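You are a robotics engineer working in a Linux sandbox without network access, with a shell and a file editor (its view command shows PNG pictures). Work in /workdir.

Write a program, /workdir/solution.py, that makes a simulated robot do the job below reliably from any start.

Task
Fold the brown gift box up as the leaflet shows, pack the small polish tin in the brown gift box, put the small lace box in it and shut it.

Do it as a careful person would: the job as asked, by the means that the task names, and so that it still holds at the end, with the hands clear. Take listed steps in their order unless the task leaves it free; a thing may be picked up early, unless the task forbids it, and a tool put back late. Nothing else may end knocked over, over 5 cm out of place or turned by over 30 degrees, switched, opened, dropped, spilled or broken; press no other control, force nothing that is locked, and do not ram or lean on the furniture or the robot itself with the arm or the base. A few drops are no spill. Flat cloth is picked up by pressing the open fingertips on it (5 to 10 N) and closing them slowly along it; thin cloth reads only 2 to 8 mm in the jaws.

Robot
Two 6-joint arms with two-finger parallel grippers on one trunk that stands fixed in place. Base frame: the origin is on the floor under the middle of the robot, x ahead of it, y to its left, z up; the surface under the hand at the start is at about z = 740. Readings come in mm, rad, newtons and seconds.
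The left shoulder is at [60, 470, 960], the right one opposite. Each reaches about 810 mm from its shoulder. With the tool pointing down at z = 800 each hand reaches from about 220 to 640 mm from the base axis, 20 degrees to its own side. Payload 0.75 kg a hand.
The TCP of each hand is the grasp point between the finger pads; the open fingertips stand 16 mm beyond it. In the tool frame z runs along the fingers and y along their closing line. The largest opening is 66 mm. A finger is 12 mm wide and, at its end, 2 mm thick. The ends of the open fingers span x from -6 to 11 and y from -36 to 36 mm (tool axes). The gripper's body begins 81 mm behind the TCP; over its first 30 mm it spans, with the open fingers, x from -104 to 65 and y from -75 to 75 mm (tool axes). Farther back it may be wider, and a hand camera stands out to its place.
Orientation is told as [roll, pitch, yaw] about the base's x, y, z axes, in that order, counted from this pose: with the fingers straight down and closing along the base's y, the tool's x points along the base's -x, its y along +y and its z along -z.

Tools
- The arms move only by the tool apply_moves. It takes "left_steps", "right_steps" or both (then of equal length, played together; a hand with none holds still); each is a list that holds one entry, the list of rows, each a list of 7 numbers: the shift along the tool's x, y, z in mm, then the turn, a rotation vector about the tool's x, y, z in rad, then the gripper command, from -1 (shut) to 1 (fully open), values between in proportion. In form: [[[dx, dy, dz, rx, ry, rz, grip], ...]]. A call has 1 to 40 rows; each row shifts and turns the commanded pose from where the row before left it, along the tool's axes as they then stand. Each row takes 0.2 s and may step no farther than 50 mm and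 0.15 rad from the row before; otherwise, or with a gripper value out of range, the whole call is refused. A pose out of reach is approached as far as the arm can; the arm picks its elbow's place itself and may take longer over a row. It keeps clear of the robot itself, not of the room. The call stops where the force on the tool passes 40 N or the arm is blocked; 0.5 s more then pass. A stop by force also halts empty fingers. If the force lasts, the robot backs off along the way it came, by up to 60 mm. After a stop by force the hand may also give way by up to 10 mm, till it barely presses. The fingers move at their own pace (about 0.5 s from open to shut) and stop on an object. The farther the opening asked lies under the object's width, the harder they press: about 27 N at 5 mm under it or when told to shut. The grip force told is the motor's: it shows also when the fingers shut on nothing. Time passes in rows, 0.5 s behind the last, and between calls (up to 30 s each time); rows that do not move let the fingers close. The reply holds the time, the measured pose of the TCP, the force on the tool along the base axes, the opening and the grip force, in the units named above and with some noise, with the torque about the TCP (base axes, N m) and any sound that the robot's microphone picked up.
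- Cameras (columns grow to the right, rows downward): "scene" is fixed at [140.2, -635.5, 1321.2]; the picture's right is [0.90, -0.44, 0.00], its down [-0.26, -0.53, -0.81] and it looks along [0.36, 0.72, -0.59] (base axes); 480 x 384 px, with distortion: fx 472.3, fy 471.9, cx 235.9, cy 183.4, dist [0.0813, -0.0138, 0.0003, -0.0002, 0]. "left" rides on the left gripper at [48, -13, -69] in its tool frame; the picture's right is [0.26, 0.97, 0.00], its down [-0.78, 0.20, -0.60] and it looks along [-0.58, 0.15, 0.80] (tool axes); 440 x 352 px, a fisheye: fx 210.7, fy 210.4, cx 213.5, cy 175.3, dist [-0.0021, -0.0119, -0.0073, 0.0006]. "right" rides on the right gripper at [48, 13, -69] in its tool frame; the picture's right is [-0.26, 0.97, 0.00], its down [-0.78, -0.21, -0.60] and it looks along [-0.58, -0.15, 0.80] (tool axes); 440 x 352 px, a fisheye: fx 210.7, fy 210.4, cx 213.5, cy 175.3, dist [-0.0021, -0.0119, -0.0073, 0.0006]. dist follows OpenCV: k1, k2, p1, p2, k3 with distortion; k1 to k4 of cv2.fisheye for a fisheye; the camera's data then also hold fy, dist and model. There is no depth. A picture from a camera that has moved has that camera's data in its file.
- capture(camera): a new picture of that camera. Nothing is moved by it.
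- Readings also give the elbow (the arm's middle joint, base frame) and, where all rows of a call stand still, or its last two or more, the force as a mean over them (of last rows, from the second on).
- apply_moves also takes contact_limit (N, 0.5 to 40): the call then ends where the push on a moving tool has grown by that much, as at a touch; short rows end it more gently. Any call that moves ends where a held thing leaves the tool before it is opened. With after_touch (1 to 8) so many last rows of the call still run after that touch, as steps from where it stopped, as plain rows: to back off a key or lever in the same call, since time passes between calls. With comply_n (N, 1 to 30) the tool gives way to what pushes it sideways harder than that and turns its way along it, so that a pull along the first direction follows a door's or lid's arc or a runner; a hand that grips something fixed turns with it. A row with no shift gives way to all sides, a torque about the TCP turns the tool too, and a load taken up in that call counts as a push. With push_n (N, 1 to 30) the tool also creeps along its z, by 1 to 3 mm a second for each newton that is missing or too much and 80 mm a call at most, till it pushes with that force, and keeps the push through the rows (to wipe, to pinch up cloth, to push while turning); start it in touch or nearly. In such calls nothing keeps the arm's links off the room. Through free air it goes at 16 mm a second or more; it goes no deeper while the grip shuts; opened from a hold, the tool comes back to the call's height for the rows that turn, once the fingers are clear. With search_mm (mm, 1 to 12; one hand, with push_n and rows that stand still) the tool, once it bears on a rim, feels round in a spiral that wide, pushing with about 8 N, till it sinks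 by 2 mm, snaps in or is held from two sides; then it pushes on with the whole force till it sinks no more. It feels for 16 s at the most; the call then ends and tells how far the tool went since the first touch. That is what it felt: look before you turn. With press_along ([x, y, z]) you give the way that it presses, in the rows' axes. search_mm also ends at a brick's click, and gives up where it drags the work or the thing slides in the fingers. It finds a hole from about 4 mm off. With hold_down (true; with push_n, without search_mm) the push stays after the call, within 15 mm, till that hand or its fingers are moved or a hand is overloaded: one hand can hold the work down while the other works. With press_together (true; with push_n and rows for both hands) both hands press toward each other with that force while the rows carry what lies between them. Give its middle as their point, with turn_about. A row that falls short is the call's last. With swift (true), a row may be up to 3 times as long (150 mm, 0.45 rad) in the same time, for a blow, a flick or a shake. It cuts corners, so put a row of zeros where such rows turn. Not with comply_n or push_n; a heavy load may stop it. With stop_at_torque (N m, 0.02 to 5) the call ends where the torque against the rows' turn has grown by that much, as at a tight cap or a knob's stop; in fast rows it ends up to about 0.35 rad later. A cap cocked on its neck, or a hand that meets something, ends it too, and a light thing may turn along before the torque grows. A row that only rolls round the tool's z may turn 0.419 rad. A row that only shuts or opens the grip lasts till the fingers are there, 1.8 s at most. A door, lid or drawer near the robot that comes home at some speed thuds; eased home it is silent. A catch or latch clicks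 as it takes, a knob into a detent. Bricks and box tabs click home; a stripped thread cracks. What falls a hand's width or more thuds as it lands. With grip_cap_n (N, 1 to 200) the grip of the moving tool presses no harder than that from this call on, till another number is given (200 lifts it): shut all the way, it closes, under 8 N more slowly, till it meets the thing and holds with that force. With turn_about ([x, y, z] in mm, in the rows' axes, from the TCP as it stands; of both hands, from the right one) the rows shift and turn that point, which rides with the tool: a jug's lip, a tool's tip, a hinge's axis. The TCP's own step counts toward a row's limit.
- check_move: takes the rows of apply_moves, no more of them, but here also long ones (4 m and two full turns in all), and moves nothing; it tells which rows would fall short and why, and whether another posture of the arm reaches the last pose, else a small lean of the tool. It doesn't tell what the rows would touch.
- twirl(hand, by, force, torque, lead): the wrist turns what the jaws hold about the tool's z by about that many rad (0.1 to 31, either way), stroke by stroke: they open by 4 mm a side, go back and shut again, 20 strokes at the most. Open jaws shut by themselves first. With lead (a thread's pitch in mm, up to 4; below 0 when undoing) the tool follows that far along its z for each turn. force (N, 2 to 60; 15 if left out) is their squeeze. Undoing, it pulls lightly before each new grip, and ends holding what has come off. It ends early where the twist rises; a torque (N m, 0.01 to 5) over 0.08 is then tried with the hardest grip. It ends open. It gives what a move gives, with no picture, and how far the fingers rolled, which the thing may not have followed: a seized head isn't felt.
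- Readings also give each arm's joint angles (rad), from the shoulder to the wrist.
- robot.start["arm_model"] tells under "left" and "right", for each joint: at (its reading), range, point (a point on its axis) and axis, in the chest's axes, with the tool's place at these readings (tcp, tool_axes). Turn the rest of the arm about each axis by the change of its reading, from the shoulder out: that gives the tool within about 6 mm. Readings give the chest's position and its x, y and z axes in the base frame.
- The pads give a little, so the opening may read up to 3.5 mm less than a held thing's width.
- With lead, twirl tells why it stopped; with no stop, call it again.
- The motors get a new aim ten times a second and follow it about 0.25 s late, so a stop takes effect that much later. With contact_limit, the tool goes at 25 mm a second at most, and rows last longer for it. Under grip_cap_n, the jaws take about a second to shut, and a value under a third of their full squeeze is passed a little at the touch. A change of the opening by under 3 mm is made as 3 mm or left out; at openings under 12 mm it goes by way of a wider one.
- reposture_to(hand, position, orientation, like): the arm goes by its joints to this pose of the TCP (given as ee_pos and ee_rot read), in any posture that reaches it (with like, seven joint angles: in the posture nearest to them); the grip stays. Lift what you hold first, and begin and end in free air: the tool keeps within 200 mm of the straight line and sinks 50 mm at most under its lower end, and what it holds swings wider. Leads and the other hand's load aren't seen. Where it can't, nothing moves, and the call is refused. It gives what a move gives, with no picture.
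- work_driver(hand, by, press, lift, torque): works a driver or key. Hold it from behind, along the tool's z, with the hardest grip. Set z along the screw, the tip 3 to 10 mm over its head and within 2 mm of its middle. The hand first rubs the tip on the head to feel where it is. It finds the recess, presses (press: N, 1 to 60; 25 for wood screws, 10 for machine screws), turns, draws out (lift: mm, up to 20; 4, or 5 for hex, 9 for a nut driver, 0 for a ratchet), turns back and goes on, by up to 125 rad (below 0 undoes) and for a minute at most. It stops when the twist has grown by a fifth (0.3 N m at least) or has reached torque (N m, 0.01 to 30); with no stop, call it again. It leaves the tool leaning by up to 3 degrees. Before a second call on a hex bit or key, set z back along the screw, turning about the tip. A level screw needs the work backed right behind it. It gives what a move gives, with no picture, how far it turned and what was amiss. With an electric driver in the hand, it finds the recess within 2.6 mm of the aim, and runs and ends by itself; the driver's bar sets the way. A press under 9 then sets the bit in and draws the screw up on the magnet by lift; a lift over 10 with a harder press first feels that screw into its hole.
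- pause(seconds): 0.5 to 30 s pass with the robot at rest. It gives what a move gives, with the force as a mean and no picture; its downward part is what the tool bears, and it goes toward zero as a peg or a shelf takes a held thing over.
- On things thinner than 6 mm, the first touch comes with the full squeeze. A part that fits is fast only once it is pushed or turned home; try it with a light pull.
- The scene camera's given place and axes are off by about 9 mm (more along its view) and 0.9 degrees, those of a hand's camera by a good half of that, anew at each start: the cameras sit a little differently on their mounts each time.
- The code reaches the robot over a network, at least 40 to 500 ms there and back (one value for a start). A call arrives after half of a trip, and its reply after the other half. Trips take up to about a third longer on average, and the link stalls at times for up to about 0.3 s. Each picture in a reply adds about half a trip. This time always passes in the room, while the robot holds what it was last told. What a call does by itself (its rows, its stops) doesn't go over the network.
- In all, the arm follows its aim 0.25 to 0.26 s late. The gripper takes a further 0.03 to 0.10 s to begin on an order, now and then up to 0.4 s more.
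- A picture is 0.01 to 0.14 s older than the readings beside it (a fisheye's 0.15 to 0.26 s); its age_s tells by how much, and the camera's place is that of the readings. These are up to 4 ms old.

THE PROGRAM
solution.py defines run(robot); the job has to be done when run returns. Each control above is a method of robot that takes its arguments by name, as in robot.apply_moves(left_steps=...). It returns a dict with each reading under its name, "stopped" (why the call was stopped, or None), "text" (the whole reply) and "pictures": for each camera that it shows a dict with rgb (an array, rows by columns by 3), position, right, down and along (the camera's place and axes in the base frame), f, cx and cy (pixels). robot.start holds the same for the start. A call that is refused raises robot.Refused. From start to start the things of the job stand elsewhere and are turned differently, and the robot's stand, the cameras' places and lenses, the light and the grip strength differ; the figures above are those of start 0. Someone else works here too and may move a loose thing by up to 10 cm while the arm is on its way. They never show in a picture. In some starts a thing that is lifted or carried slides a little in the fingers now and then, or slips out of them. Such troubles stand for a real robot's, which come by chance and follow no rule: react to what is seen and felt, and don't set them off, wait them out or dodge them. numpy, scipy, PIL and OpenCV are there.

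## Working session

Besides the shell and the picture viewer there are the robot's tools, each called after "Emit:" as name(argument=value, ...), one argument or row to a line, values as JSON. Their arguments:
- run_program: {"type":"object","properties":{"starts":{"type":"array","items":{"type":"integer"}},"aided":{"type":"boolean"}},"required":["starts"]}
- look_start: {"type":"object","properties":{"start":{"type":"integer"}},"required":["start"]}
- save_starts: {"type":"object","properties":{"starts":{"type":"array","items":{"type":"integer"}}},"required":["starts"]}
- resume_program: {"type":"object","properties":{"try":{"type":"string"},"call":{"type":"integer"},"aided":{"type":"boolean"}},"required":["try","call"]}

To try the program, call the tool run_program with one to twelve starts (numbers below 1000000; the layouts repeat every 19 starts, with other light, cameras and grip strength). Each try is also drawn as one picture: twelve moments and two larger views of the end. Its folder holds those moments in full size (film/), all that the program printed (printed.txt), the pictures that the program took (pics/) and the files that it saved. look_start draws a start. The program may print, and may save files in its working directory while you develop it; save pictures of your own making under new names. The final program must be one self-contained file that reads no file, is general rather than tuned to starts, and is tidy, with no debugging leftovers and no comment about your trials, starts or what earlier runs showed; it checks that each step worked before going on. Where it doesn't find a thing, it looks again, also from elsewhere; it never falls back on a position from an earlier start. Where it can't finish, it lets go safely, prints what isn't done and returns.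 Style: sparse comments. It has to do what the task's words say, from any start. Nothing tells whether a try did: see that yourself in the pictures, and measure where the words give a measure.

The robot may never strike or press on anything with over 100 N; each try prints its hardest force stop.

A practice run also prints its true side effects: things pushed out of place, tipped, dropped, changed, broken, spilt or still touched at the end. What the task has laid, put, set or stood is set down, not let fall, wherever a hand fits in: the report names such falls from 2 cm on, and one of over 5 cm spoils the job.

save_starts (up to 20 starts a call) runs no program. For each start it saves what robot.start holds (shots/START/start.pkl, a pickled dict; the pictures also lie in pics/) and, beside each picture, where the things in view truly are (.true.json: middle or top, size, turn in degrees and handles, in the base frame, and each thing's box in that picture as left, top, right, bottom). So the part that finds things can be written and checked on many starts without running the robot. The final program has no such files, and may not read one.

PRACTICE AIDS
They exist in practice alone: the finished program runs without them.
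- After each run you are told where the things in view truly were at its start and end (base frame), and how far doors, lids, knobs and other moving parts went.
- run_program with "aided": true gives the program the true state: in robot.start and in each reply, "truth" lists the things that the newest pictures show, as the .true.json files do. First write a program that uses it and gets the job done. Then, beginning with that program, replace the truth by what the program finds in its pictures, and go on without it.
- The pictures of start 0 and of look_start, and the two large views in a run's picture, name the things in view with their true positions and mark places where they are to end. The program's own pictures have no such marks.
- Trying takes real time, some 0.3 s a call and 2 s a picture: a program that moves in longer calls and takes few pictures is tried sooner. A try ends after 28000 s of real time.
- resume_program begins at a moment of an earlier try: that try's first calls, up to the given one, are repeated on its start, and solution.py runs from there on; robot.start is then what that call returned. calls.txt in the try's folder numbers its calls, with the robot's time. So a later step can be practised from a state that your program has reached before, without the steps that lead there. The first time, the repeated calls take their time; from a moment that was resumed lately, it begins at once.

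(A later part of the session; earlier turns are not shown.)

```bash
cd /workdir && cat src/e_fold.py
```

```text
PRESS = 12.
STANCES = grid(range(-180, 180, 20), (5, 15, 25, 35, 45), range(-180, 180, 45))
SHUT_HEIGHT = 50.
ROLLED = {'front wall': 90, 'wall top': 90, 'inner wall': 90}


def family(name):
    """A panel with all that hang on it."""
    return [name] + [k for child in CREASES if PANELS[child][0] == name for k in family(child)]


def standoff(Rs, outward, normal, up):
    """How far a pad's tip stays from a face that the finger's last millimetres touch; outward is from its mate."""
    corners = np.array([(x, y, -u) for u in (0, up) for x in (-5 - .35 * u, 5 + .3 * u) for y in (.09 * u, 2 + .43 * u)])
    n = np.einsum('...ji,...j->...i', Rs, normal)
    n[..., 1] *= np.sign(np.einsum('...j,...j', Rs[..., 1], outward))
    return CARD / 2 - (n @ corners.T).min(-1)


def against(way, force, share=1.):
    """Waypoints for the hand that holds the box down: it leans against the other's pushes."""
    return [to(force=-force * UP - share * push * [1, 1, 0]) for *_, push in way]


class Folder(Seer):
    def crease_frame(self, name):
        """Axes along the crease, outward and up, and its middle on the table."""
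        _, at, axes, _ = PANELS[name]
        return self.box.axes() @ axes, self.box.at(at)

    def swung(self, name, angles):
        """A panel and all that hang on it, as blocks, at other angles."""
        return self.box.but(angles).blocks(set(PANELS) - set(family(name)))

    def plan_press(self, hand, spots, blocks, balls, height=CARD, order=.05):
        """Where and how the shut fingers can press the card at one of the spots, given on the flat blank."""
        spots = self.box.at([(x, y, height) for x, y in spots])
        spots = spots[inside(self.rims, spots) > 8]
        Rs = aim(STANCES[:, 0], STANCES[:, 1], 0, STANCES[:, 2])
        liking = np.tile(STANCES[:, 1] / 60, len(spots)) + np.repeat(np.arange(len(spots)) * order, len(Rs))
        low = 5 * abs(Rs[:, 2, 0]) + 2 * abs(Rs[:, 2, 1])
        p = (spots[:, None] + low[:, None] * UP).reshape(-1, 3)
        Rs = np.tile(Rs, (len(spots), 1, 1))
        i, cost = self.choose(hand, np.stack([p, p + 50 * UP, hover(p, Rs)], 1), Rs, 0., liking, blocks, balls)
        return p[i], Rs[i], cost

    def press(self, hand, p, R, force=PRESS, slow=14, exact=False):
        self.travel(hand, hover(p, R), R, 0., self.box.blocks())
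        self.move({hand: [to(p + 50 * UP), to(p + slow * UP)]}, 15, exact=exact)
        self.move({hand: [to(p), to(force=-force * UP)]}, 5, rest=1)

    def scoops(self, name, tilts, places):
        """Tool axes with one pad facing the crease, and that finger's tip from the tips' middle at full width."""
        axes, _ = self.crease_frame(name)
        c = grid((0,), tilts, range(-48, 49, 8), (-90, 90), places)
        Rs = axes @ aim(c[:, 0] - 90, c[:, 1], c[:, 2], c[:, 3])
        finger = Rs[:, :, 1] * np.sign(Rs[:, :, 1] @ axes[:, 1])[:, None]
        return c, Rs, finger

    @staticmethod
    def under(length, angle, tilt):
        """Where the tip is, outward and up from the crease, with the panel on it at this angle."""
        t, ramp = rad(angle), rad(85 - tilt)
        slope = np.maximum(t, ramp)
        depth = np.interp(angle, (40, 100), (20, 11))
        out = length * np.cos(t) - depth * np.cos(slope) + CARD / 2 * np.sin(t)
        return out, np.maximum(2, length * np.sin(t) - depth * np.sin(slope) + CARD / 2 * (1 - np.cos(t)))

    def flat_under(self, name):
        """The box as it stands while the panel's parent is pressed to the table."""
        if PANELS[name][0] == 'lid':
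            return self.box.but({'rock': max(self.box['lid'] - 6, 0), 'lid': max(self.box['lid'] - 6, 0)})
        return self.box.but({'rock': 0})

    def plan_crease(self, hand, name, top, dwell):
        """The folding hand's tool axes and path, and the holding hand's poses."""
        parent, at, local, _ = PANELS[name]
        rocking = parent == 'base' and self.box[name] < 18 and self.box['rock'] < 3
        raised, flat = self.flat_under('lid flap') if rocking else self.box, self.flat_under(name)
        length = 101 if name == 'front wall' else length_of(name)
        axes, origin = self.crease_frame(name)
        places = (0, -30, 30, -50 * np.sign(local[1, 0])) if 'side' in name else (0, -15, 10) if 'wing' in name else (0, -25, 25)
        c, Rs, finger = self.scoops(name, (30, 36, 42, 48), places)
        drop = 5 * abs(Rs[:, 2, 0])

        def middle(out, up, width=WIDE):
            return origin + np.stack([c[:, 4], out + 0 * drop, up + drop], -1) @ axes.T - finger * width / 2

        edge = raised.on(name, at + np.c_[c[:, 4], c[:, 4] * 0 + length, c[:, 4] * 0] @ local.T)
        edge = (edge - origin) @ axes
        gap = -finger[:, 2] * WIDE
        entry = np.maximum(edge[:, 2] - np.minimum(gap * .6, 20), 2)
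        inward = (edge[:, 2] - entry - 3) * np.tan(rad(c[:, 1] + 5))
        outside = middle(edge[:, 1] + 14, entry)
        way = np.stack([hover(outside, Rs), outside + 50 * UP, outside, middle(edge[:, 1] - inward, entry)], 1)
        angles = np.linspace(25, top, int(top / 10))
        widths = np.interp(angles, (70, 130), (WIDE, 24))
        arc = np.stack([middle(*self.under(length, t, c[:, 1]), w) for t, w in zip(angles, widths)], 1)
        liking = ((c[:, 1] - 44) / 9) ** 2 + abs(c[:, 2]) / 60 + np.maximum(0, 22 - edge[:, 2]) / 6 + 9 * (gap < 19)
        blocks = flat.blocks(family(name)) + raised.blocks(family(name) + ['base', parent])
        i, cost = self.choose(hand, np.concatenate([way, arc[:, ::-3]], 1), Rs, np.r_[[WIDE] * 4, widths[::-3]], liking, blocks)

        swept = self.arm[hand].balls(arc[i, ::-2], Rs[i], widths[::-2])
        blocks = flat.blocks([parent]) + [b for t in (60, 100, 140, top) if t <= top for b in self.swung(name, {**flat.v, name: t})]
        spots = [(at + local @ (a, -d, 0))[:2] for d in (47, 67, 87, 107) for a in (0, 30, -30, 52, -52)]
        spots = [(x, y) for x, y in spots if parent == 'base' or abs(x) < 60 and y < 205]
        *hold, more = self.plan_press(OTHER[hand], spots, blocks, swept, order=.05 if parent == 'base' else .15)
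        rocker = None
        if rocking:
            spots = [(x, y) for y in (165, 145, 190) for x in (0, 35, -35, 65, -65)]
            rocker = self.plan_press(OTHER[hand], spots, raised.blocks(['lid']), self.arm[hand].balls(way[i], Rs[i], WIDE))[:2]
        return dict(name=name, top=top, dwell=dwell, R=Rs[i], way=way[i], arc=list(zip(arc[i], widths, angles)),
                    hold=hold, rocker=rocker, wedged=hand, cost=cost + more)

    def crease(self, hand, plan):
        """Gets a finger under the panel and folds it over while the other hand holds its parent down."""
        other, name, rocker, lid = OTHER[hand], plan['name'], plan['rocker'], self.box['lid']
        if rocker:
            # Pressing the raised lid flat tips the base up, which lets the finger in.
            self.press(other, *rocker, 4, 40)
            self.box = self.flat_under('lid flap')
            self.glance(hand, loose={'rock': (0, 24), 'lid': (0, 24)})
            if self.box['rock'] < 4:
                raise Trouble('the base does not tip up')
            plan = self.plan_crease(hand, name, plan['top'], plan['dwell'])
        way = plan['way']
        self.travel(hand, way[0], plan['R'], WIDE, self.box.blocks())
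        self.move({hand: [to(way[1]), to(way[2])]}, 12, exact=True)
        self.move({hand: to(way[3])}, 6)
        if rocker:
            self.rise(other)
            self.box = self.box.but({'rock': 0, 'lid': lid})
        hold = PRESS if PANELS[name][0] == 'base' else 16
        self.press(other, *plan['hold'], hold, 35)
        self.note('held')  # dev
        axes, _ = self.crease_frame(name)
        ahead = [to(p, None, w, np.interp(t, (115, 150), (2, 5)) * axes @ [0, -np.sin(rad(t)), np.cos(rad(t))])
                 for p, w, t in plan['arc'] if t > self.box[name] - 10]
        for k in range(0, len(ahead), 3):
            self.move({hand: ahead[k:k + 3], other: against(ahead[k:k + 3], hold, .6)}, 7)
        self.note('top')  # dev
        if plan['dwell']:
            self.pause(plan['dwell'])
        stays = max(.55 * plan['top'] - 4, self.box[name])
        back = [to(p, None, w, np.zeros(3)) for p, w, t in plan['arc'] if t > stays - 30][::-1]
        self.move({hand: back + [to(back[-1][0] + 6 * axes[:, 1])], other: to(force=-hold * UP)}, 9)
        self.rise(hand)
        self.rise(other)

    def plan_lift(self, hand):
        """One pad bears on the far edge of the lid's flap and carries it up by friction."""
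        axes, origin = self.crease_frame('lid')
        c, Rs, finger = self.scoops('lid', (12, 18), (0, 25, -25, 45, -45))
        drop = 5 * abs(Rs[:, 2, 0])
        reach = length_of('lid') + length_of('lid flap')

        def middle(radius, t):
            at = np.stack([c[:, 4], radius * np.cos(t) + 0 * drop, radius * np.sin(t) + drop], -1)
            return origin + at @ axes.T - finger * WIDE / 2

        angles = rad(np.r_[self.box['lid'] * (self.box['lid'] > 3) + np.array([0, 5]), 20, 30, 40, 48, 55])
        outside = middle(reach + 9, angles[0])
        ways = np.stack([hover(outside, Rs), outside + 15 * UP, outside] + [middle(reach - .5, t) for t in angles]
                        + [middle(reach + 30, angles[-1])], 1)
        liking = abs(c[:, 1] - 12) / 60 + abs(c[:, 2]) / 15 + abs(c[:, 4]) / 100
        i, cost = self.choose(hand, ways, Rs, WIDE, liking, [])
        blocks = self.box.but({'lid': 60}).blocks(['back wall', 'base'])
        swept = self.arm[hand].balls(ways[i, 2:], Rs[i], WIDE)
        *hold, more = self.plan_press(OTHER[hand], [(x, 88) for x in (0, 30, -30, 60, -60)], blocks, swept)
        pushes = [-5 * axes @ [0, np.cos(t), np.sin(t)] for t in angles]
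        return dict(R=Rs[i], way=ways[i], pushes=pushes, hold=hold, cost=cost + more)

    def lift_lid(self, hand, plan):
        """Bends the lid's crease till it keeps an angle: that makes the lid a handle and a lever."""
        way, pushes = plan['way'], plan['pushes']
        self.press(OTHER[hand], *plan['hold'], 10)
        self.travel(hand, way[0], plan['R'], WIDE, self.box.blocks())
        self.move({hand: to(way[1])}, exact=True)
        self.move({hand: to(way[2])}, 5)
        self.move({hand: to(way[3], force=pushes[0] - UP)}, 3, rest=1)
        self.move({hand: [to(p, force=push) for p, push in zip(way[4:], pushes[1:])]}, 7)
        self.note('top')  # dev
        self.move({hand: [to(force=np.zeros(3)), to(way[-1])]}, 10)
        self.rise(OTHER[hand])

    def handles(self):
        """Where the blank can be gripped: panel, tool axes, liking, the way in and the lift."""
        found = []
        if self.box['lid flap'] < 40:
            c, Rs, _ = self.scoops('lid flap', (36, 44, 52), (0, 25, -25, 45, -45))
            out = self.box.axes()[:, 1]
            p = self.box.on('lid flap', np.c_[c[:, 4], c[:, 4] * 0 + 260, c[:, 4] * 0])
            liking = 1 + abs(c[:, 1] - 46) / 15 + abs(c[:, 2]) / 40 + abs(c[:, 4]) / 100
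            found.append(('lid', Rs, liking, [p + 70 * UP + 14 * out, p + 25 * UP + 14 * out, p], 25 * UP - 12 * out))
        for name in ('left side', 'right side', 'front wall'):
            if self.box[name] > 65 and (name != 'front wall' or self.box['inner wall'] > 80):
                axes, origin = self.crease_frame(name)
                c, Rs, _ = self.scoops(name, (0, 10, -10), (0, 22, -22))
                off = -3.3 if name == 'front wall' else 28 / np.tan(rad(self.box[name]))
                p = origin + np.c_[c[:, 4], c[:, 4] * 0 + off, c[:, 4] * 0 + 28] @ axes.T
                liking = abs(c[:, 1]) / 10 + abs(c[:, 2]) / 40 + abs(c[:, 4]) / 60
                found.append((name, Rs, liking, [p + 70 * UP, p + 32 * UP, p], 3 * UP))
        return found

    def plan_shift(self, hand, route):
        """A grip and a way that slide the box through these places."""
        start, plans = self.box.at([0, 0, 0]), []
        for name, Rs, liking, way, lift in self.handles():
            stages = [(self.box, p) for p in way] + [(box, way[-1] + lift) for box in route] + [(route[-1], p) for p in way[::-1]]
            spins = [box.axes() @ self.box.axes().T for box, _ in stages]
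            ways = np.stack([(p - start) @ S.T + box.at([0, 0, 0]) for (box, p), S in zip(stages, spins)], 1)
            Rs = np.stack([S @ Rs for S in spins], 1)
            own = self.box.blocks(family(name) + ['base'] if name == 'lid' else [name, 'wall top', 'inner wall'])
            liking = liking + np.where(clearance(self.arm[hand].balls(way[-1], Rs[:, 0], 36.), own) > 0, 0, np.inf)
            with contextlib.suppress(Blocked):
                i, cost = self.choose(hand, ways, Rs, 36., liking, [], jump=.6)
                widths = [40] * 3 + [0] * (len(route) + 1) + [36] * 2
                plans.append(dict(way=[to(*w) for w in zip(ways[i], Rs[i], widths)], bends={'lid flap': 10} if name == 'lid' else {}, cost=cost))
        if not plans:
            raise Blocked('nowhere to grip the box')
        return min(plans, key=lambda plan: plan['cost'])

    def shift(self, hand, plan):
        """Takes a raised panel by its faces and slides the box to a new place."""
        way = plan['way']
        self.travel(hand, *way[0][:3], self.box.blocks())
        self.move({hand: way[1:3]}, 10)
        self.move({hand: [to(width=0), way[3]]}, 5, rest=3)
        self.move({hand: way[4:-2] + [to(width=36)]}, 6, rest=1)
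        self.move({hand: way[-2:]}, 8)

    def plan_ear(self, hand, name):
        """The jaws take the ear by its faces and twist it about its crease."""
        side, at = PANELS[name][:2]
        sx, sy = np.sign(at[:2])
        c = grid((0, -10, 10, -18, 18), (0, 180))
        grips = aim(90 * sy, -c[:, 0], 0, c[:, 1])
        angles = np.linspace(self.box[name], 155, 14)
        axes = self.box.axes() @ turn(1, rad(2 * sx)) @ turn(2, rad(angles) * sx * sy)
        way = self.box.at([sx * 86.6, sy * 63, 0]) + axes @ [0, sy * 35, 31]
        way, Rs = np.tile(np.r_[way[:1] + [90 * UP, 35 * UP], way], (len(c), 1, 1)), axes[np.r_[0, 0, :14]] @ grips[:, None]
        widths = np.r_[30, 30, 30, 0 * angles[1:]]
        i, cost = self.choose(hand, way, Rs, widths, abs(c[:, 0]) / 20, self.box.blocks(family(side)), jump=1)
        swept = self.arm[hand].balls(way[i, ::2], Rs[i, ::2], widths[::2])
        spots = [(sx * x, -sy * y) for y in (45, 20, 92) for x in (30, 0, -35)]
        blocks = self.box.blocks(['base', 'back wall', 'front wall']) + self.swung(name, {name: 100})
        *hold, more = self.plan_press(OTHER[hand], spots, blocks, swept)
        return dict(way=[to(*w) for w in zip(way[i], Rs[i], widths)], angles=angles, hold=hold, cost=cost + more)

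    def fold_ear(self, hand, plan):
        way = plan['way']
        self.press(OTHER[hand], *plan['hold'], force=8)
        self.travel(hand, *way[0][:3], self.box.blocks())
        self.move({hand: way[1:3]}, 10)
        self.grip(hand, 0)
        self.move({hand: way[3:]}, 10)
        self.note('top')  # dev
        self.pause(12)
        back = [w for w, t in zip(way[2:], plan['angles']) if t > 84][::-1]
        self.move({hand: back + [to(width=24)]}, 10, rest=2)
        self.rise(hand)
        self.rise(OTHER[hand])

    def plan_roll(self, hand, place):
        """The inner finger carries the inner wall over and down, till both pinch the double wall."""
        axes = self.box.axes()
        inward = axes[:, 1]
        c = grid((24, 16), range(-48, 49, 8), (-90, 90), (place,))
        wall, bent = self.box['front wall'], np.clip(self.box['wall top'] + self.box['inner wall'], 4, 100)
        knots = np.array([(wall - 14, bent), (86, bent), (86, 80), (90, 130), (90, 156)] if bent < 40 else
                         [(wall - 10, bent - 10), (min(wall + 15, 86), min(bent + 25, 130)), (88, 135), (90, 156)], float)
        stages = np.concatenate([np.linspace(a, b, int(norm(b - a) / 14) + 1, False) for a, b in zip(knots, knots[1:])] + [knots[-1:]])
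        ways, Rs, widths, pushes = [], [], [], []
        for wall, over in stages:
            box = self.box.but({'front wall': wall, 'wall top': over * .6, 'inner wall': over * .4})
            R, t = box.frames()['inner wall']
            tool = axes @ aim(90, (c[:, 0] + 4) * np.interp(over, (100, 160), (1, 0)) - 4, c[:, 1], c[:, 2])
            finger = tool[:, :, 1] * np.sign(tool[:, :, 1] @ inward)[:, None]
            tip = R @ [0, -121.3 - np.interp(over, (110, 160), (36, 38)), 0] + t + c[:, 3:] * axes[:, 0]
            tip -= R[:, 2] * standoff(tool, finger, -R[:, 2], 10)[:, None]
            behind = (tip - box.on('front wall', [0, -114.7, -CARD / 2])) @ inward + np.interp(over, (60, 100, 150), (25, 14, 8))
            widths.append(np.clip(behind / (finger @ inward), 30, WIDE))
            ways.append(tip - finger * widths[-1][:, None] / 2)
            Rs.append(tool)
            pushes.append(R[:, 2] * np.interp(over, (5, 15, 40, 100, 150), (1, 4, 4, 2, 3)))
        ways = np.stack([ways[0] + 50 * UP - 30 * inward, ways[0] + 20 * pushes[0] / -norm(pushes[0])] + ways, 1)
        Rs, widths = np.stack(Rs[:1] * 2 + Rs, 1), np.stack(widths[:1] * 2 + widths, 1)
        liking = (24 - c[:, 0]) / 8 + (c[:, 1] / 40) ** 2 + (c[:, 3] == 0)
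        blocks = self.box.blocks(family('front wall') + ['left front ear', 'right front ear'])
        i, cost = self.choose(hand, ways, Rs, widths, liking, blocks)
        swept = self.arm[hand].balls(ways[i, ::2], Rs[i, ::2], widths[i, ::2])
        spots = [(x, y) for x in (place * .6, 0, -25, 25) for y in (25, 40, 10)]
        blocks = self.box.blocks(['base']) + [b for over in (10, 35, 60, 90) for b in self.swung(
            'front wall', {'front wall': 92, 'wall top': over * .8, 'inner wall': over * .2})]
        *hold, more = self.plan_press(OTHER[hand], spots, blocks, swept)
        more += self.plan_seat(OTHER[hand], swept[-1])[2]
        way = [to(*w) for w in zip(ways[i], Rs[i], widths[i], [np.zeros(3)] * 2 + pushes)]
        return dict(way=way, down=2 + np.argmax(stages[:, 1] > 100), hold=hold, cost=cost + more,
                    sprung={'front wall': 50, 'wall top': 55, 'inner wall': 25})

    def plan_seat(self, hand, balls):
        """A press on the wall's top, with the fingertips lying across it."""
        box = self.box.but({**ROLLED, 'wall top': 70, 'inner wall': 110})
        c = grid((0, 180, 30, 150), (10, 20, 30, 38), (0, 10, -10), (90, -90, 60, -60, 120, -120), (50, -50, 62, -62, 72, -72))
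        Rs = box.axes() @ aim(*c[:, :4].T)
        p = box.at(np.c_[c[:, 4], 0 * c[:, 4] - 61, 53 + 5 * abs(Rs[:, 2, 0])])
        liking = c[:, 1] / 40 + abs(c[:, 2]) / 15 + abs(Rs[:, :, 0] @ box.axes()[:, 0]) * 1.5 + (c[:, 0] % 180 > 0)
        blocks = box.blocks(family('front wall') + ['left front ear', 'right front ear'])
        i, cost = self.choose(hand, np.stack([p, p + 50 * UP, hover(p, Rs)], 1), Rs, 0., liking, blocks, balls)
        return p[i], Rs[i], cost

    def roll(self, hand, plan):
        """Rolls the inner wall over the ears and presses its tabs into the floor."""
        other, arm, way = OTHER[hand], self.arm[hand], plan['way']
        self.press(other, *plan['hold'], force=20)
        self.travel(hand, *way[0][:3], self.box.blocks())
        self.move({hand: way[1]}, 12, exact=True)
        over, down = way[2:plan['down']], way[plan['down']:]
        self.move({hand: over, other: against(over, 20)}, 5, persist=2)
        self.note('over')  # dev
        self.move({hand: down, other: against(down, 20)}, 2.5, persist=3)
        self.note('down')  # dev
        if arm.tip()[0][2] - arm.goal()[0][2] > 20:
            raise Trouble('the inner wall does not go over')
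        clicks = self.clicks
        self.pinch_wall(hand)
        self.rise(other)
        p, R = arm.tip()
        inward = R[:, 1] * np.sign(R[:, 1] @ self.box.axes()[:, 1])
        centre = p + inward * 63.3 - self.box.axes()[:, 0] * (self.box.axes()[:, 0] @ (p - self.box.at([0, 0, 0])))
        self.box = self.box.but({'x': centre[0], 'y': centre[1], 'yaw': deg(np.arctan2(-inward[0], inward[1])) % 360, **ROLLED})
        self.press(other, *self.plan_seat(other, self.balls_of(hand))[:2], 12, exact=True)
        for force in (18, 21, 21):
            self.grip(hand, 0, 5, grip_cap_n=3)
            self.move({other: to(force=-force * UP)}, 5, rest=3)
            self.note('seat', arm.opening)  # dev
            if self.clicks > clicks:
                break
            self.move({other: to(force=-6 * UP)}, 5)
            self.grip(hand, 0, 5, grip_cap_n=200)
        self.grip(hand, 30, 4, grip_cap_n=200)
        self.note('seated')  # dev
        self.rise(other)
        self.home(other)
        self.rise(hand)

    def pinch_wall(self, hand):
        """The tabs drag on the floor, so the jaws go low and rock, which lifts the inner wall."""
        arm, along = self.arm[hand], self.box.axes()[:, 0]
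        p, R = arm.goal()

        def rocked(angle, width=None, force=None):
            return {hand: to(p, from_vec(along * rad(angle)) @ R, width, force)}

        self.move({hand: to(force=-5 * UP), OTHER[hand]: to(force=-20 * UP)}, persist=2)
        for attempt in range(4):
            self.grip(hand, 0, 5, persist=2)
            self.note('pinched', arm.opening)  # dev
            for angle in (4, 8, 12, 16):
                if arm.opening > 10.5:
                    self.move(rocked(angle, force=np.zeros(3)), 2, rest=1, persist=2)
            self.note('rocked', arm.opening)  # dev
            if arm.opening > 11:
                self.pause(5)
                self.note('waited', arm.opening)  # dev
            if arm.opening < 11:
                break
            p = p - 2 * UP * (attempt < 2)
            self.grip(hand, 28, 2, persist=2)
            self.move(rocked(-3, force=-4 * UP), 3, persist=2)
            self.bear_down(hand, 2)
            self.note('lowered', arm.opening)  # dev
        self.move(rocked(4, force=np.zeros(3)), 3, persist=2)
        self.note('level', arm.opening)  # dev
        if not 4 < arm.opening < 12:
            raise Trouble('the double wall is not between the fingers')

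    def plan_back(self, hand):
        """The shut fingers wedge under the lid and on to the back wall, which they push upright."""
        c = grid((0, 15, -15), (0, 6), range(-32, 33, 8), (0, 90, -90))
        end = self.box.on('lid', [0, LID_CREASE + length_of('lid'), 0])
        end = self.box.axes().T @ (end - self.box.at([0, 0, 0]))
        low = max(end[2] - 25, 9)
        stages = [(end[1] + 25, low + 60, 45, 0), (end[1] + 14, low, 45, 0), (end[1] - 8, low, 45, 0), (end[1] - 20, low + 16, 54, 1),
                  (end[1] - 36, max(low + 18, 40), 58, 1), (150, 48, 58, 1), (120, 46, 58, 1), (98, 40, 56, 2), (84, 33, 54, 3),
                  (77, 33, 52, 3.5), (72, 34, 50, 3.5)]
        Rs = np.stack([self.box.axes() @ aim(-90 + c[:, 0], tilt - c[:, 1], c[:, 2], c[:, 3]) for _, _, tilt, _ in stages], 1)
        way = self.box.at([(0, y, z) for y, z, *_ in stages])
        liking = abs(c[:, 0]) / 20 + c[:, 1] / 6 + abs(c[:, 2]) / 40
        i, cost = self.choose(hand, np.tile(way, (len(c), 1, 1)), Rs, 0., liking, [])
        blocks = self.box.blocks(family('back wall') + ['base']) + self.box.but({'back wall': 78, 'lid': 20}).blocks(['base'])
        spots = [(x, y) for y in (-22, -10) for x in (0, 25, -25)]
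        *hold, more = self.plan_press(OTHER[hand], spots, blocks, self.arm[hand].balls(way[-2:], Rs[i, -2:], 0.))
        way = [to(p, R, None, -push * self.box.axes()[:, 1]) for p, R, (*_, push) in zip(way, Rs[i], stages)]
        return dict(way=way, hold=hold, wedged=hand, cost=cost + more)

    def raise_back(self, hand, plan):
        way = plan['way']
        self.press(OTHER[hand], *plan['hold'], force=18)
        self.travel(hand, *way[0][:2], 0., self.box.blocks())
        self.move({hand: way[1]}, 12, exact=True)
        for waypoint in way[2:]:
            self.move({hand: waypoint, OTHER[hand]: against([waypoint], 18, .6)}, 6)
        self.note('top')  # dev
        self.pause(8)
        self.move({hand: [way[-3], way[-4][:3] + (np.zeros(3),), way[-6][:3] + (None,)], OTHER[hand]: to(force=-18 * UP)}, 6)
        self.rise(OTHER[hand])

    def closing(self, slope, flap=None):
        """The box while its lid, at this angle from the table, is being shut."""
        wall = np.interp(slope, (self.box['back wall'] + self.box['lid'], 130), (self.box['back wall'], 90))
        return self.box.but({'rock': 0, 'back wall': wall, 'lid': slope - wall, 'lid flap': flap or self.box['lid flap']})

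    def plan_shut(self, hand):
        """One hand lies astride the lid's crease; the other is a stop, and then tucks the flap in."""
        axes = self.box.axes()
        begin = self.box['back wall'] + self.box['lid'] - 10
        slopes = np.r_[np.linspace(begin, 151, 8), 157, 163, 170]
        c = grid((0,), range(-24, 25, 8), (90, -90))
        ways, Rs, widths = [], [], []
        for slope in slopes:
            box = self.closing(slope)
            upper = box.on('lid', [0, LID_CREASE + 57, -CARD / 2 - 1.5])
            lower = self.closing(max(slope, 153)).on('back wall', [0, 102, -CARD / 2 - 2])
            across = axes.T @ (self.closing(max(slope, 153)).on('lid', [0, LID_CREASE + 57, -CARD / 2 - 1.5]) - lower)
            tool = axes @ aim(-90, np.interp(slope, (80, 153), (22, 0)) + deg(np.arctan2(across[2], -across[1])), c[:, 1], c[:, 2])
            finger = tool[:, :, 1] * np.sign(tool[:, 2:, 1])
            widths.append(norm(across))
            ways.append(upper - finger * widths[-1] / 2 - tool[:, :, 2] * 5 * abs(np.sin(rad(c[:, 1:2]))))
            Rs.append(tool)
        ways = np.stack([ways[0] + 40 * UP + 50 * axes[:, 1]] + ways, 1)
        Rs, widths = np.stack(Rs[:1] + Rs, 1), widths[:1] + widths
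        i, cost = self.choose(hand, ways, Rs, widths, abs(c[:, 1]) / 12, self.box.blocks(family('back wall') + ['base']))
        swept = self.arm[hand].balls(ways[i, -4:], Rs[i, -4:], widths[-4:])

        tucks = [(147, t, 31) for t in np.linspace(self.box['lid flap'] - 25, 118, 5)] + [(154, 118, 29), (161, 116, 22), (168, 105, 13)]
        tuck = [self.closing(slope, flap).on('lid flap', [0, 237.3 + lever, -CARD / 2 - 3.5]) for slope, flap, lever in tucks]
        stop = self.box.at([(0, -110, 100), (0, -86, 24), (0, -74, 24), (0, -100, 40), (0, -115, 130)])
        way = np.r_[stop, tuck, self.box.at([(0, -85, 85), (0, -70, 102), (0, -36, 92), (0, -36, SHUT_HEIGHT + 3)])]
        s = grid((90,), (36, 44, 52), range(-16, 17, 8), (0, 180))
        tools = axes @ aim(*s.T)
        liking = abs(s[:, 2]) / 10 + abs(s[:, 1] - 48) / 15
        k, more = self.choose(OTHER[hand], np.tile(way, (len(s), 1, 1)), tools, 30., liking, [], swept)
        return dict(way=[to(*w) for w in zip(ways[i], Rs[i], widths)], front=[to(p, tools[k], 30.) for p in way],
                    wedged=OTHER[hand], cost=cost + more)

    def shut(self, hand, plan):
        other, way, front = OTHER[hand], plan['way'], plan['front']
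        self.travel(other, *front[0][:3], self.box.blocks())
        self.move({other: front[1:3]}, 8)
        self.travel(hand, *way[0][:3], self.box.blocks())
        self.move({hand: way[1]}, 10, exact=True)
        self.move({hand: way[2:6]}, 6)
        self.move({hand: way[6:9]}, 6, rest=1)
        self.note('half')  # dev
        self.move({other: front[3:6]}, 10, exact=True)
        ahead = self.box.axes()[:, 1]
        for waypoint, push in zip(front[6:10], (.5, 2, 3, 3.5)):
            self.move({other: waypoint[:3] + (push * ahead,), hand: to(force=-.7 * push * ahead)}, 4, rest=1)
        self.note('tucked')  # dev
        for a, b in zip(way[9:], front[10:13]):
            self.move({hand: a[:3] + (-2.5 * ahead - 3 * UP,), other: b}, 4, rest=1)
            self.note('down')  # dev
        if not self.bear_down(hand, 4):
            raise Trouble('the lid does not go down')
        self.move({other: front[13][:3] + (np.zeros(3),), hand: to(force=self.arm[hand].force * UP)}, 6)
        self.note('out')  # dev
        self.move({other: front[14:16]}, 8)
        self.move({other: front[16]}, 3, rest=2)
        self.note('front')  # dev
        self.bear_down(other, 2)
        self.rise(hand)
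        self.rise(other)

    def bear_down(self, hand, within):
        """Presses harder, step by step, till the hand has come down to its goal."""
        arm = self.arm[hand]
        for _ in range(4):
            if arm.tip()[0][2] - arm.goal()[0][2] < within:
                return True
            self.move({hand: to(force=arm.force - 2.5 * UP)}, rest=2)
            self.note('bear')  # dev
        return arm.tip()[0][2] - arm.goal()[0][2] < 2 * within

    def plan_latch(self, hand):
        """A press on the front of a lid that is tucked in but stands ajar."""
        p, R, cost = self.plan_press(hand, [(0, -36)], self.box.blocks(['lid']), self.balls_of(OTHER[hand]), SHUT_HEIGHT)
        return dict(p=p, R=R, cost=cost)

    def latch(self, hand, plan):
        self.press(hand, plan['p'], plan['R'], 0, 45)
        self.bear_down(hand, 2)
        self.rise(hand)
```

```bash
cd /workdir && cat src/b_arm.py src/c_move.py
```

```text
TIP = np.array([3., 0, 16])
WIDE = 66.
UPPER, FORE, HAND = np.array([60., 0, 300]), 300., 200.
FLANGE = turn(1, -np.pi / 2) @ DOWN
STIFFNESS = np.array([130, 275, 230, 30, 37, 15.])
PLATFORM = block((-300, -700, 600), (183, 700, 843))

# Balls that cover a hand: x, y, z, radius, share of the half opening in y, and slack where it has to come close.
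BALLS = np.array(
    [(x, s * y, z, r, s, slack) for s in (1, -1) for x, y, z, r, slack in (
        (3, 2, 10, 4, 22), (-2, 5, -1, 6, 12), (8, 5, -1, 6, 12), (-6, 8.5, -15, 8, 6), (10, 8.5, -15, 8, 6),
        (-10, 14, -35, 11, 0), (13, 14, -35, 11, 0), (-17, 17, -56, 12, 0), (19, 17, -56, 12, 0))]
    + [(0, y, -84, 20, 0, 0) for y in (-57, -28, 0, 28, 57)]
    + [(48, 13, -76, 16, 0, 0), (48, -13, -76, 16, 0, 0), (28, 0, -100, 20, 0, 0), (-78, 0, -100, 31, 0, 0),
       (-45, 0, -108, 22, 0, 0), (0, 0, -122, 38, 0, 0), (0, 0, -165, 32, 0, 0), (0, 0, -200, 36, 0, 0)], float)
FOREARM = np.array([.2, .4, .6])
RADII = np.r_[BALLS[:, 3], 32 + 0 * FOREARM]
SLACK = np.r_[BALLS[:, 5], 0 * FOREARM]


class Arm:
    """One arm's kinematics, and commands that make up for its soft, sticking joints."""

    def __init__(self, start, hand):
        self.hand = hand
        model = start['arm_model'][hand]
        self.shoulder = np.array(model['point'][1]) + [0, 0, round(start['chest position'][2], -1)]
        self.limits = np.delete(np.array(model['range']), 2, 0)
        self.offset = np.zeros(6)
        self.lag = np.array([[-2.5, 5.5, 0, -3, -3, -2], [2.5, 47.5, 11, 2, 5, 2]]) / 1000
        self.sense = np.zeros(6, int)
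        self.read(start)
        self.width = WIDE
        self.settle()

    def read(self, reply):
        R = Rotation.from_euler('xyz', reply[self.hand + '_ee_rot']).as_matrix() @ DOWN
        self.q = self.solve(reply[self.hand + '_ee_pos'] + R @ TIP, R)[0]
        self.opening = reply[self.hand + '_opening']

    def settle(self):
        """The command is the measured pose again, as after a stop."""
        self.wanted, self.sent, self.force = self.q.copy(), self.pose(self.q), np.zeros(3)

    def links(self, q):
        waist = turn(2, -q[0])
        elbow = self.shoulder + waist @ turn(1, q[1]) @ UPPER
        fore = waist @ turn(1, q[1] + q[2] - np.pi / 2)
        wrist = elbow + FORE * fore[:, 0]
        rolled = fore @ turn(0, -q[3])
        R = rolled @ turn(1, q[4]) @ turn(0, -q[5]) @ FLANGE
        axes = np.array([-UP, waist[:, 1], waist[:, 1], -fore[:, 0], rolled[:, 1], -R[:, 2]])
        return wrist + R @ (TIP + HAND * UP), R, axes, np.array([self.shoulder] * 2 + [elbow] + [wrist] * 3)

    def pose(self, q):
        return self.links(q)[:2]

    def tip(self):
        return self.pose(self.q + self.offset)

    def goal(self):
        return self.pose(self.wanted + self.offset)

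    def solve(self, p, R):
        """Joint angles for the middle of the fingertips, the reach to spare, the elbow and the wrist."""
        wrist = p - R @ (TIP + HAND * UP)
        d = wrist - self.shoulder
        r, z, upper = np.hypot(d[..., 0], d[..., 1]), d[..., 2], norm(UPPER)
        span = np.hypot(r, z)
        a = np.arctan2(r, z) - np.arccos(np.clip((upper ** 2 + span ** 2 - FORE ** 2) / (2 * upper * span), -1, 1))
        b = np.arctan2(r - upper * np.sin(a), z - upper * np.cos(a))
        heading = np.arctan2(d[..., 1], d[..., 0])
        M = np.swapaxes(turn(2, heading) @ turn(1, b - np.pi / 2), -1, -2) @ R @ FLANGE.T
        lift = a - np.arctan2(UPPER[0], UPPER[2])
        q = np.stack([-heading, lift, b - lift, -np.arctan2(M[..., 1, 0], -M[..., 2, 0]),
                      np.arccos(np.clip(M[..., 0, 0], -1, 1)), -np.arctan2(M[..., 0, 1], M[..., 0, 2])], -1)
        room = np.minimum(q - self.offset - self.limits[:, 0], self.limits[:, 1] - q + self.offset).min(-1)
        spare = np.minimum(np.minimum(600 - span, (room - .03) * 300), (q[..., 4] - .3) * 300)
        elbow = self.shoulder + upper * np.stack([np.sin(a) * np.cos(heading), np.sin(a) * np.sin(heading), np.cos(a)], -1)
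        return q, spare, elbow, wrist

    def balls(self, p, R, width):
        local = BALLS[:, :3] - TIP + np.asarray(width, float)[..., None, None] / 2 * BALLS[:, 4:5] * [0, 1, 0]
        _, _, elbow, wrist = self.solve(p, R)
        fore = wrist[..., None, :] + (elbow - wrist)[..., None, :] * FOREARM[:, None]
        return np.concatenate([p[..., None, :] + local @ np.swapaxes(R, -1, -2), fore], -2)

    def trailing(self, q):
        p, R, axes, at = self.links(q)
        masses = ((.8, (at[1] + at[2]) / 2), (.9, (at[2] + at[3]) / 2), (.9, p - 146 * R[:, 2]))
        load = sum(m * axes[1] @ np.cross(c - at[1], -9.81e-3 * UP) for m, c in masses)
        lag = self.lag[self.sense, np.arange(6)]
        lag[1] += (load - 8.7) * (.0015, .0043)[self.sense[1]]
        return lag

    def row(self, q, width, force):
        p, _, axes, at = self.links(q + self.offset)
        give = np.cross(axes, p - at) / 1000 / STIFFNESS[:, None]
        load, more = give @ force, give @ (force - self.force)
        step = q - self.wanted + .3 * more * (load * more > 0)
        self.sense = np.where(abs(step) > 2e-4, step < 0, self.sense).astype(int)
        self.wanted, self.width, self.force = q, width, force
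        command = np.clip(q - self.trailing(q) + load, self.limits[:, 0] + .004, self.limits[:, 1] - .004)
        (p0, R0), (p1, R1) = self.sent, self.pose(command)
        shift, spin = R0.T @ (p1 - R1 @ TIP - p0) + TIP, to_vec(R0.T @ R1)
        share = min(1, 48 / (norm(shift) + 1e-9), .145 / (norm(spin) + 1e-9))
        R1 = R0 @ from_vec(spin * share)
        self.sent = p0 + R0 @ (shift * share - TIP) + R1 @ TIP, R1
        return [*map(float, shift * share), *map(float, spin * share), float(np.clip(2 * width / WIDE - 1, -1, 1))]

    def learn(self):
        error = self.wanted - self.q
        short = (error < 0) == self.sense
        self.lag[self.sense, np.arange(6)] -= np.clip(error, -.02, .02) * np.where(short, .8, .7)
        return np.where(short | (abs(error) < .0015), self.wanted, self.q)


SIZES = {'tin': np.array([26, 26, 9.5]), 'lace box': np.array([37.5, 21, 9])}


def to(p=None, R=None, width=None, force=None):
    """A waypoint of the fingertips' middle; what is left out stays as it is."""
    return p, R, width, force


def hover(p, R):
    return p + 50 * UP - 50 * R[..., 2]


def clearance(centres, blocks, balls=None, slack=SLACK):
    low = [middle[2] + abs(R[2]) @ half < TABLE + 9 for R, middle, half in blocks]
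    d = np.minimum(distance_to(itertools.compress(blocks, low), centres), centres[..., 2] - TABLE) + slack
    d = np.minimum(d, distance_to([b for b, flat in zip(blocks, low) if not flat], centres))
    if balls is not None:
        points = balls.reshape(-1, 3).astype(np.float32)
        radii = np.resize(RADII, len(points)).astype(np.float32)
        flat = centres.reshape(-1, 3).astype(np.float32)
        near = [np.sqrt(np.maximum((c * c).sum(1)[:, None] - 2 * c @ points.T + (points * points).sum(1), 0)) - radii
                for c in np.array_split(flat, 1 + len(flat) // 4000)]
        d = np.minimum(d, np.concatenate([n.min(1) for n in near]).reshape(d.shape) - 4)
    return (d - RADII).min(-1)


class Mover:
    def __init__(self, robot):
        self.robot = robot
        self.arm = {h: Arm(robot.start, h) for h in HANDS}
        self.leaflet, self.things, self.rims, self.margin, self.place = [], {}, [], 55, None
        self.clicks = 0

    def fixtures(self, without=None):
        return [PLATFORM, *self.leaflet] + [(S, place + SIZES[k] * UP, SIZES[k]) for k, (place, S) in self.things.items() if k != without]

    def heard(self, reply):
        for arm in self.arm.values():
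            arm.read(reply)
        self.clicks += reply['text'].count('click')
        return reply

    def send(self, ways, persist=0, **options):
        """Plays each hand's list of joint angles, opening and push.

        A finger that parts from the card may be taken for a loss: persist tells how often to go on then."""
        for first in range(0, max(map(len, ways.values())), 40):
            steps = {h + '_steps': [[self.arm[h].row(*d) for d in way[first:first + 40]]] for h, way in ways.items()}
            reply = self.heard(self.robot.apply_moves(**steps, **options))
            if reply['stopped'] or 'out of reach' in reply['text']:
                for h in HANDS if reply['stopped'] else ways:
                    self.arm[h].settle()
                row = re.search(r'row (\d+).*held thing', reply['stopped'] or '')
                if not (row and persist):
                    raise Trouble(reply['stopped'] or 'the arm fell short')
                self.note('persist', row[1])  # dev
                rest = {h: way[first + int(row[1]) - 1:] for h, way in ways.items()}
                for h, way in rest.items():
                    self.arm[h].wanted, _, self.arm[h].force = way[0]
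                return self.send(rest, persist - 1, **options)

    def grip(self, hand, width, rows=3, **options):
        self.move({hand: to(width=width)}, 40, rest=rows - 1, **options)

    def move(self, paths, step=20., rest=0, exact=False, **options):
        """Straight lines through each hand's waypoints; step is the length of a row."""
        paths = {h: w if isinstance(w, list) else [w] for h, w in paths.items()}
        now = {h: (*self.arm[h].goal(), self.arm[h].width, self.arm[h].force) for h in paths}
        dense = {h: [] for h in paths}
        for i in range(max(map(len, paths.values()))):
            then = {h: [a if b is None else np.array(b, float) for a, b in zip(now[h], w[min(i, len(w) - 1)])]
                    for h, w in paths.items()}
            n = int(np.ceil(max(max(norm(then[h][0] - now[h][0]) / step, norm(then[h][3] - now[h][3]) / 4, 1e-3,
                                    norm(to_vec(now[h][1].T @ then[h][1])) / min(.1, step / 100),
                                    abs(then[h][2] - now[h][2]) / (2 * step)) for h in paths)))
            for h in paths:
                (p0, R0, w0, f0), (p1, R1, w1, f1) = now[h], then[h]
                spin = to_vec(R0.T @ R1)
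                for t in np.arange(1, n + 1) / n:
                    q, spare = self.arm[h].solve(p0 + (p1 - p0) * t, R0 @ from_vec(spin * t))[:2]
                    if spare < -8:
                        raise Trouble(f'out of the {h} arm\'s reach')
                    dense[h].append((q - self.arm[h].offset, w0 + (w1 - w0) * t, f0 + (f1 - f0) * t))
            now = then
        self.send({h: way + way[-1:] * rest for h, way in dense.items()}, **options)
        if exact:
            self.trim(paths)

    def trim(self, hands):
        """In free air: takes out what the tips are off."""
        for _ in range(2):
            rows = {}
            for h in hands:
                arm = self.arm[h]
                if norm(arm.tip()[0] - arm.goal()[0]) > 1.2:
                    q, arm.wanted = arm.wanted, arm.learn()
                    rows[h] = [(q, arm.width, arm.force)]
            if rows:
                self.send(rows)

    def pause(self, seconds):
        self.heard(self.robot.pause(seconds=seconds))

    def balls_of(self, hand):
        arm = self.arm[hand]
        return arm.balls(*arm.goal(), arm.width)

    def choose(self, hand, ways, Rs, width, liking, blocks, balls=None, without=None, jump=2.7):
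        """Of the ways (each with its tool axes), the one with most reach and room to spare."""
        arm = self.arm[hand]
        Rs = Rs[:, None] if Rs.ndim == 3 else Rs
        width = np.broadcast_to(width, ways.shape[:2])
        q, spare = arm.solve(ways, Rs)[:2]
        spare = np.where((abs(np.diff(q, axis=1)) < jump).all((1, 2)), spare.min(1), -1)
        cost = liking + 3 * np.exp(-np.maximum(spare, 0) / 12)
        order = [i for i in np.argsort(cost) if spare[i] > 0 and cost[i] < np.inf]
        best, least = None, np.inf
        for first in range(0, len(order), 100):
            some = np.array(order[first:first + 100])
            if cost[some[0]] >= least:
                break
            room = clearance(arm.balls(ways[some], Rs[some], width[some]), blocks + self.fixtures(without), balls).min(1)
            total = np.where(room > 0, cost[some] + 4 * np.exp(-np.maximum(room, 0) / 7), np.inf)
            if total.min() < least:
                best, least = some[total.argmin()], total.min()
        if best is None:
            raise Blocked(f'no clear pose for the {hand} hand')
        return best, least

    def travel(self, hand, p, R, width, blocks, rest=0, ask=True):
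        """By the joints from one pose in free air to another, over the top if need be."""
        arm = self.arm[hand]
        ends = [arm.goal(), (p, R)]
        other, best = self.balls_of(OTHER[hand]), None
        for lift, back in ((0, 0), (40, 0), (80, 20), (40, 80), (140, 50), (100, 150), (200, 150), (40, 220)):
            between = [(a + lift * UP + back * unit((arm.shoulder - a) * [1, 1, 0]), A) for a, A in ends]
            solved = [arm.solve(*pose) for pose in [ends[0], *between, ends[1]]]
            if min(s[1] for s in solved[1:]) < -8:
                continue
            way = [solved[0][0]]
            for (a, *_), (b, *_) in zip(solved, solved[1:]):
                n = int(np.ceil(max(abs(b - a)[:3].max() / .06, abs(b - a)[3:].sum() / .13)))
                way += [a + (b - a) * (i + 1) / n for i in range(n)]
            poses = [np.array(x) for x in zip(*map(arm.pose, way))]
            room = clearance(arm.balls(*poses, max(width, arm.width)), blocks + self.fixtures(), other, 0)
            want = np.minimum(self.margin, np.minimum(room[0] + 4 * np.arange(len(way)), room[-1] + 4 * np.arange(len(way))[::-1]))
            risk = (want - room).max()
            if room.min() > min(-6, room[0] - 2) and (best is None or risk < best[0] - 3):
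                best = risk, way
                if risk < 1:
                    break
        if best is None:
            if not (ask and self.make_room(OTHER[hand], blocks)):
                raise Blocked(f'no clear way for the {hand} hand')
            return self.travel(hand, p, R, width, blocks, rest, False)
        self.send({hand: [(q - arm.offset, width, np.zeros(3)) for q in best[1][1:] + best[1][-1:] * max(rest, len(best[1]) < 2)]})

    def make_room(self, hand, blocks):
        """A hand that is idle high above the table goes over to its own side."""
        arm = self.arm[hand]
        if arm.goal()[0][2] > TABLE + 190:
            self.travel(hand, arm.shoulder * [1, .8, 1] + [290, 0, 60], aim(0, 10), arm.width, blocks, ask=False)
            return True

    def rise(self, *hands):
        paths = {}
        for hand in hands:
            p, R = self.arm[hand].goal()
            paths[hand] = [to(force=np.zeros(3)), to(p + 50 * UP), to(hover(p, R))]
        self.move(paths, 12)

    def retreat(self, first, wedged=None):
        """After a move that went wrong: lets go and draws the hands out, upward unless wedged under a panel."""
        for hand in (first, OTHER[first]):
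            arm = self.arm[hand]
            for _ in range(3):
                with contextlib.suppress(Trouble):
                    if arm.opening > 1.5:
                        self.grip(hand, min(WIDE, arm.opening + 12), 4, grip_cap_n=200)
                    p, R = arm.goal()
                    back = -50 * R[:, 2] * (hand == wedged)
                    way = p + np.array([back, back + max(0, TABLE + 130 - p[2]) * UP])
                    if arm.solve(way, R)[1].min() > -5:
                        self.move({hand: [to(w, force=np.zeros(3)) for w in way]}, 8)
                    else:
                        self.send({hand: [(arm.wanted - [0, .02 * k, 0, 0, 0, 0], arm.width, np.zeros(3)) for k in range(12)]})
                    break
        for hand in HANDS:
            self.anchor(hand)

    def anchor(self, hand):
        """Ties the command to a known pose again; the hand is in free air."""
        arm = self.arm[hand]
        arm.wanted = arm.q.copy()
        p, R = arm.sent = arm.pose(arm.q - arm.trailing(arm.q))
        angles = Rotation.from_matrix(R @ DOWN).as_euler('xyz')
        with contextlib.suppress(self.robot.Refused):
            self.heard(self.robot.reposture_to(hand=hand, position=list(map(float, p - R @ TIP)), orientation=list(map(float, angles))))
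```

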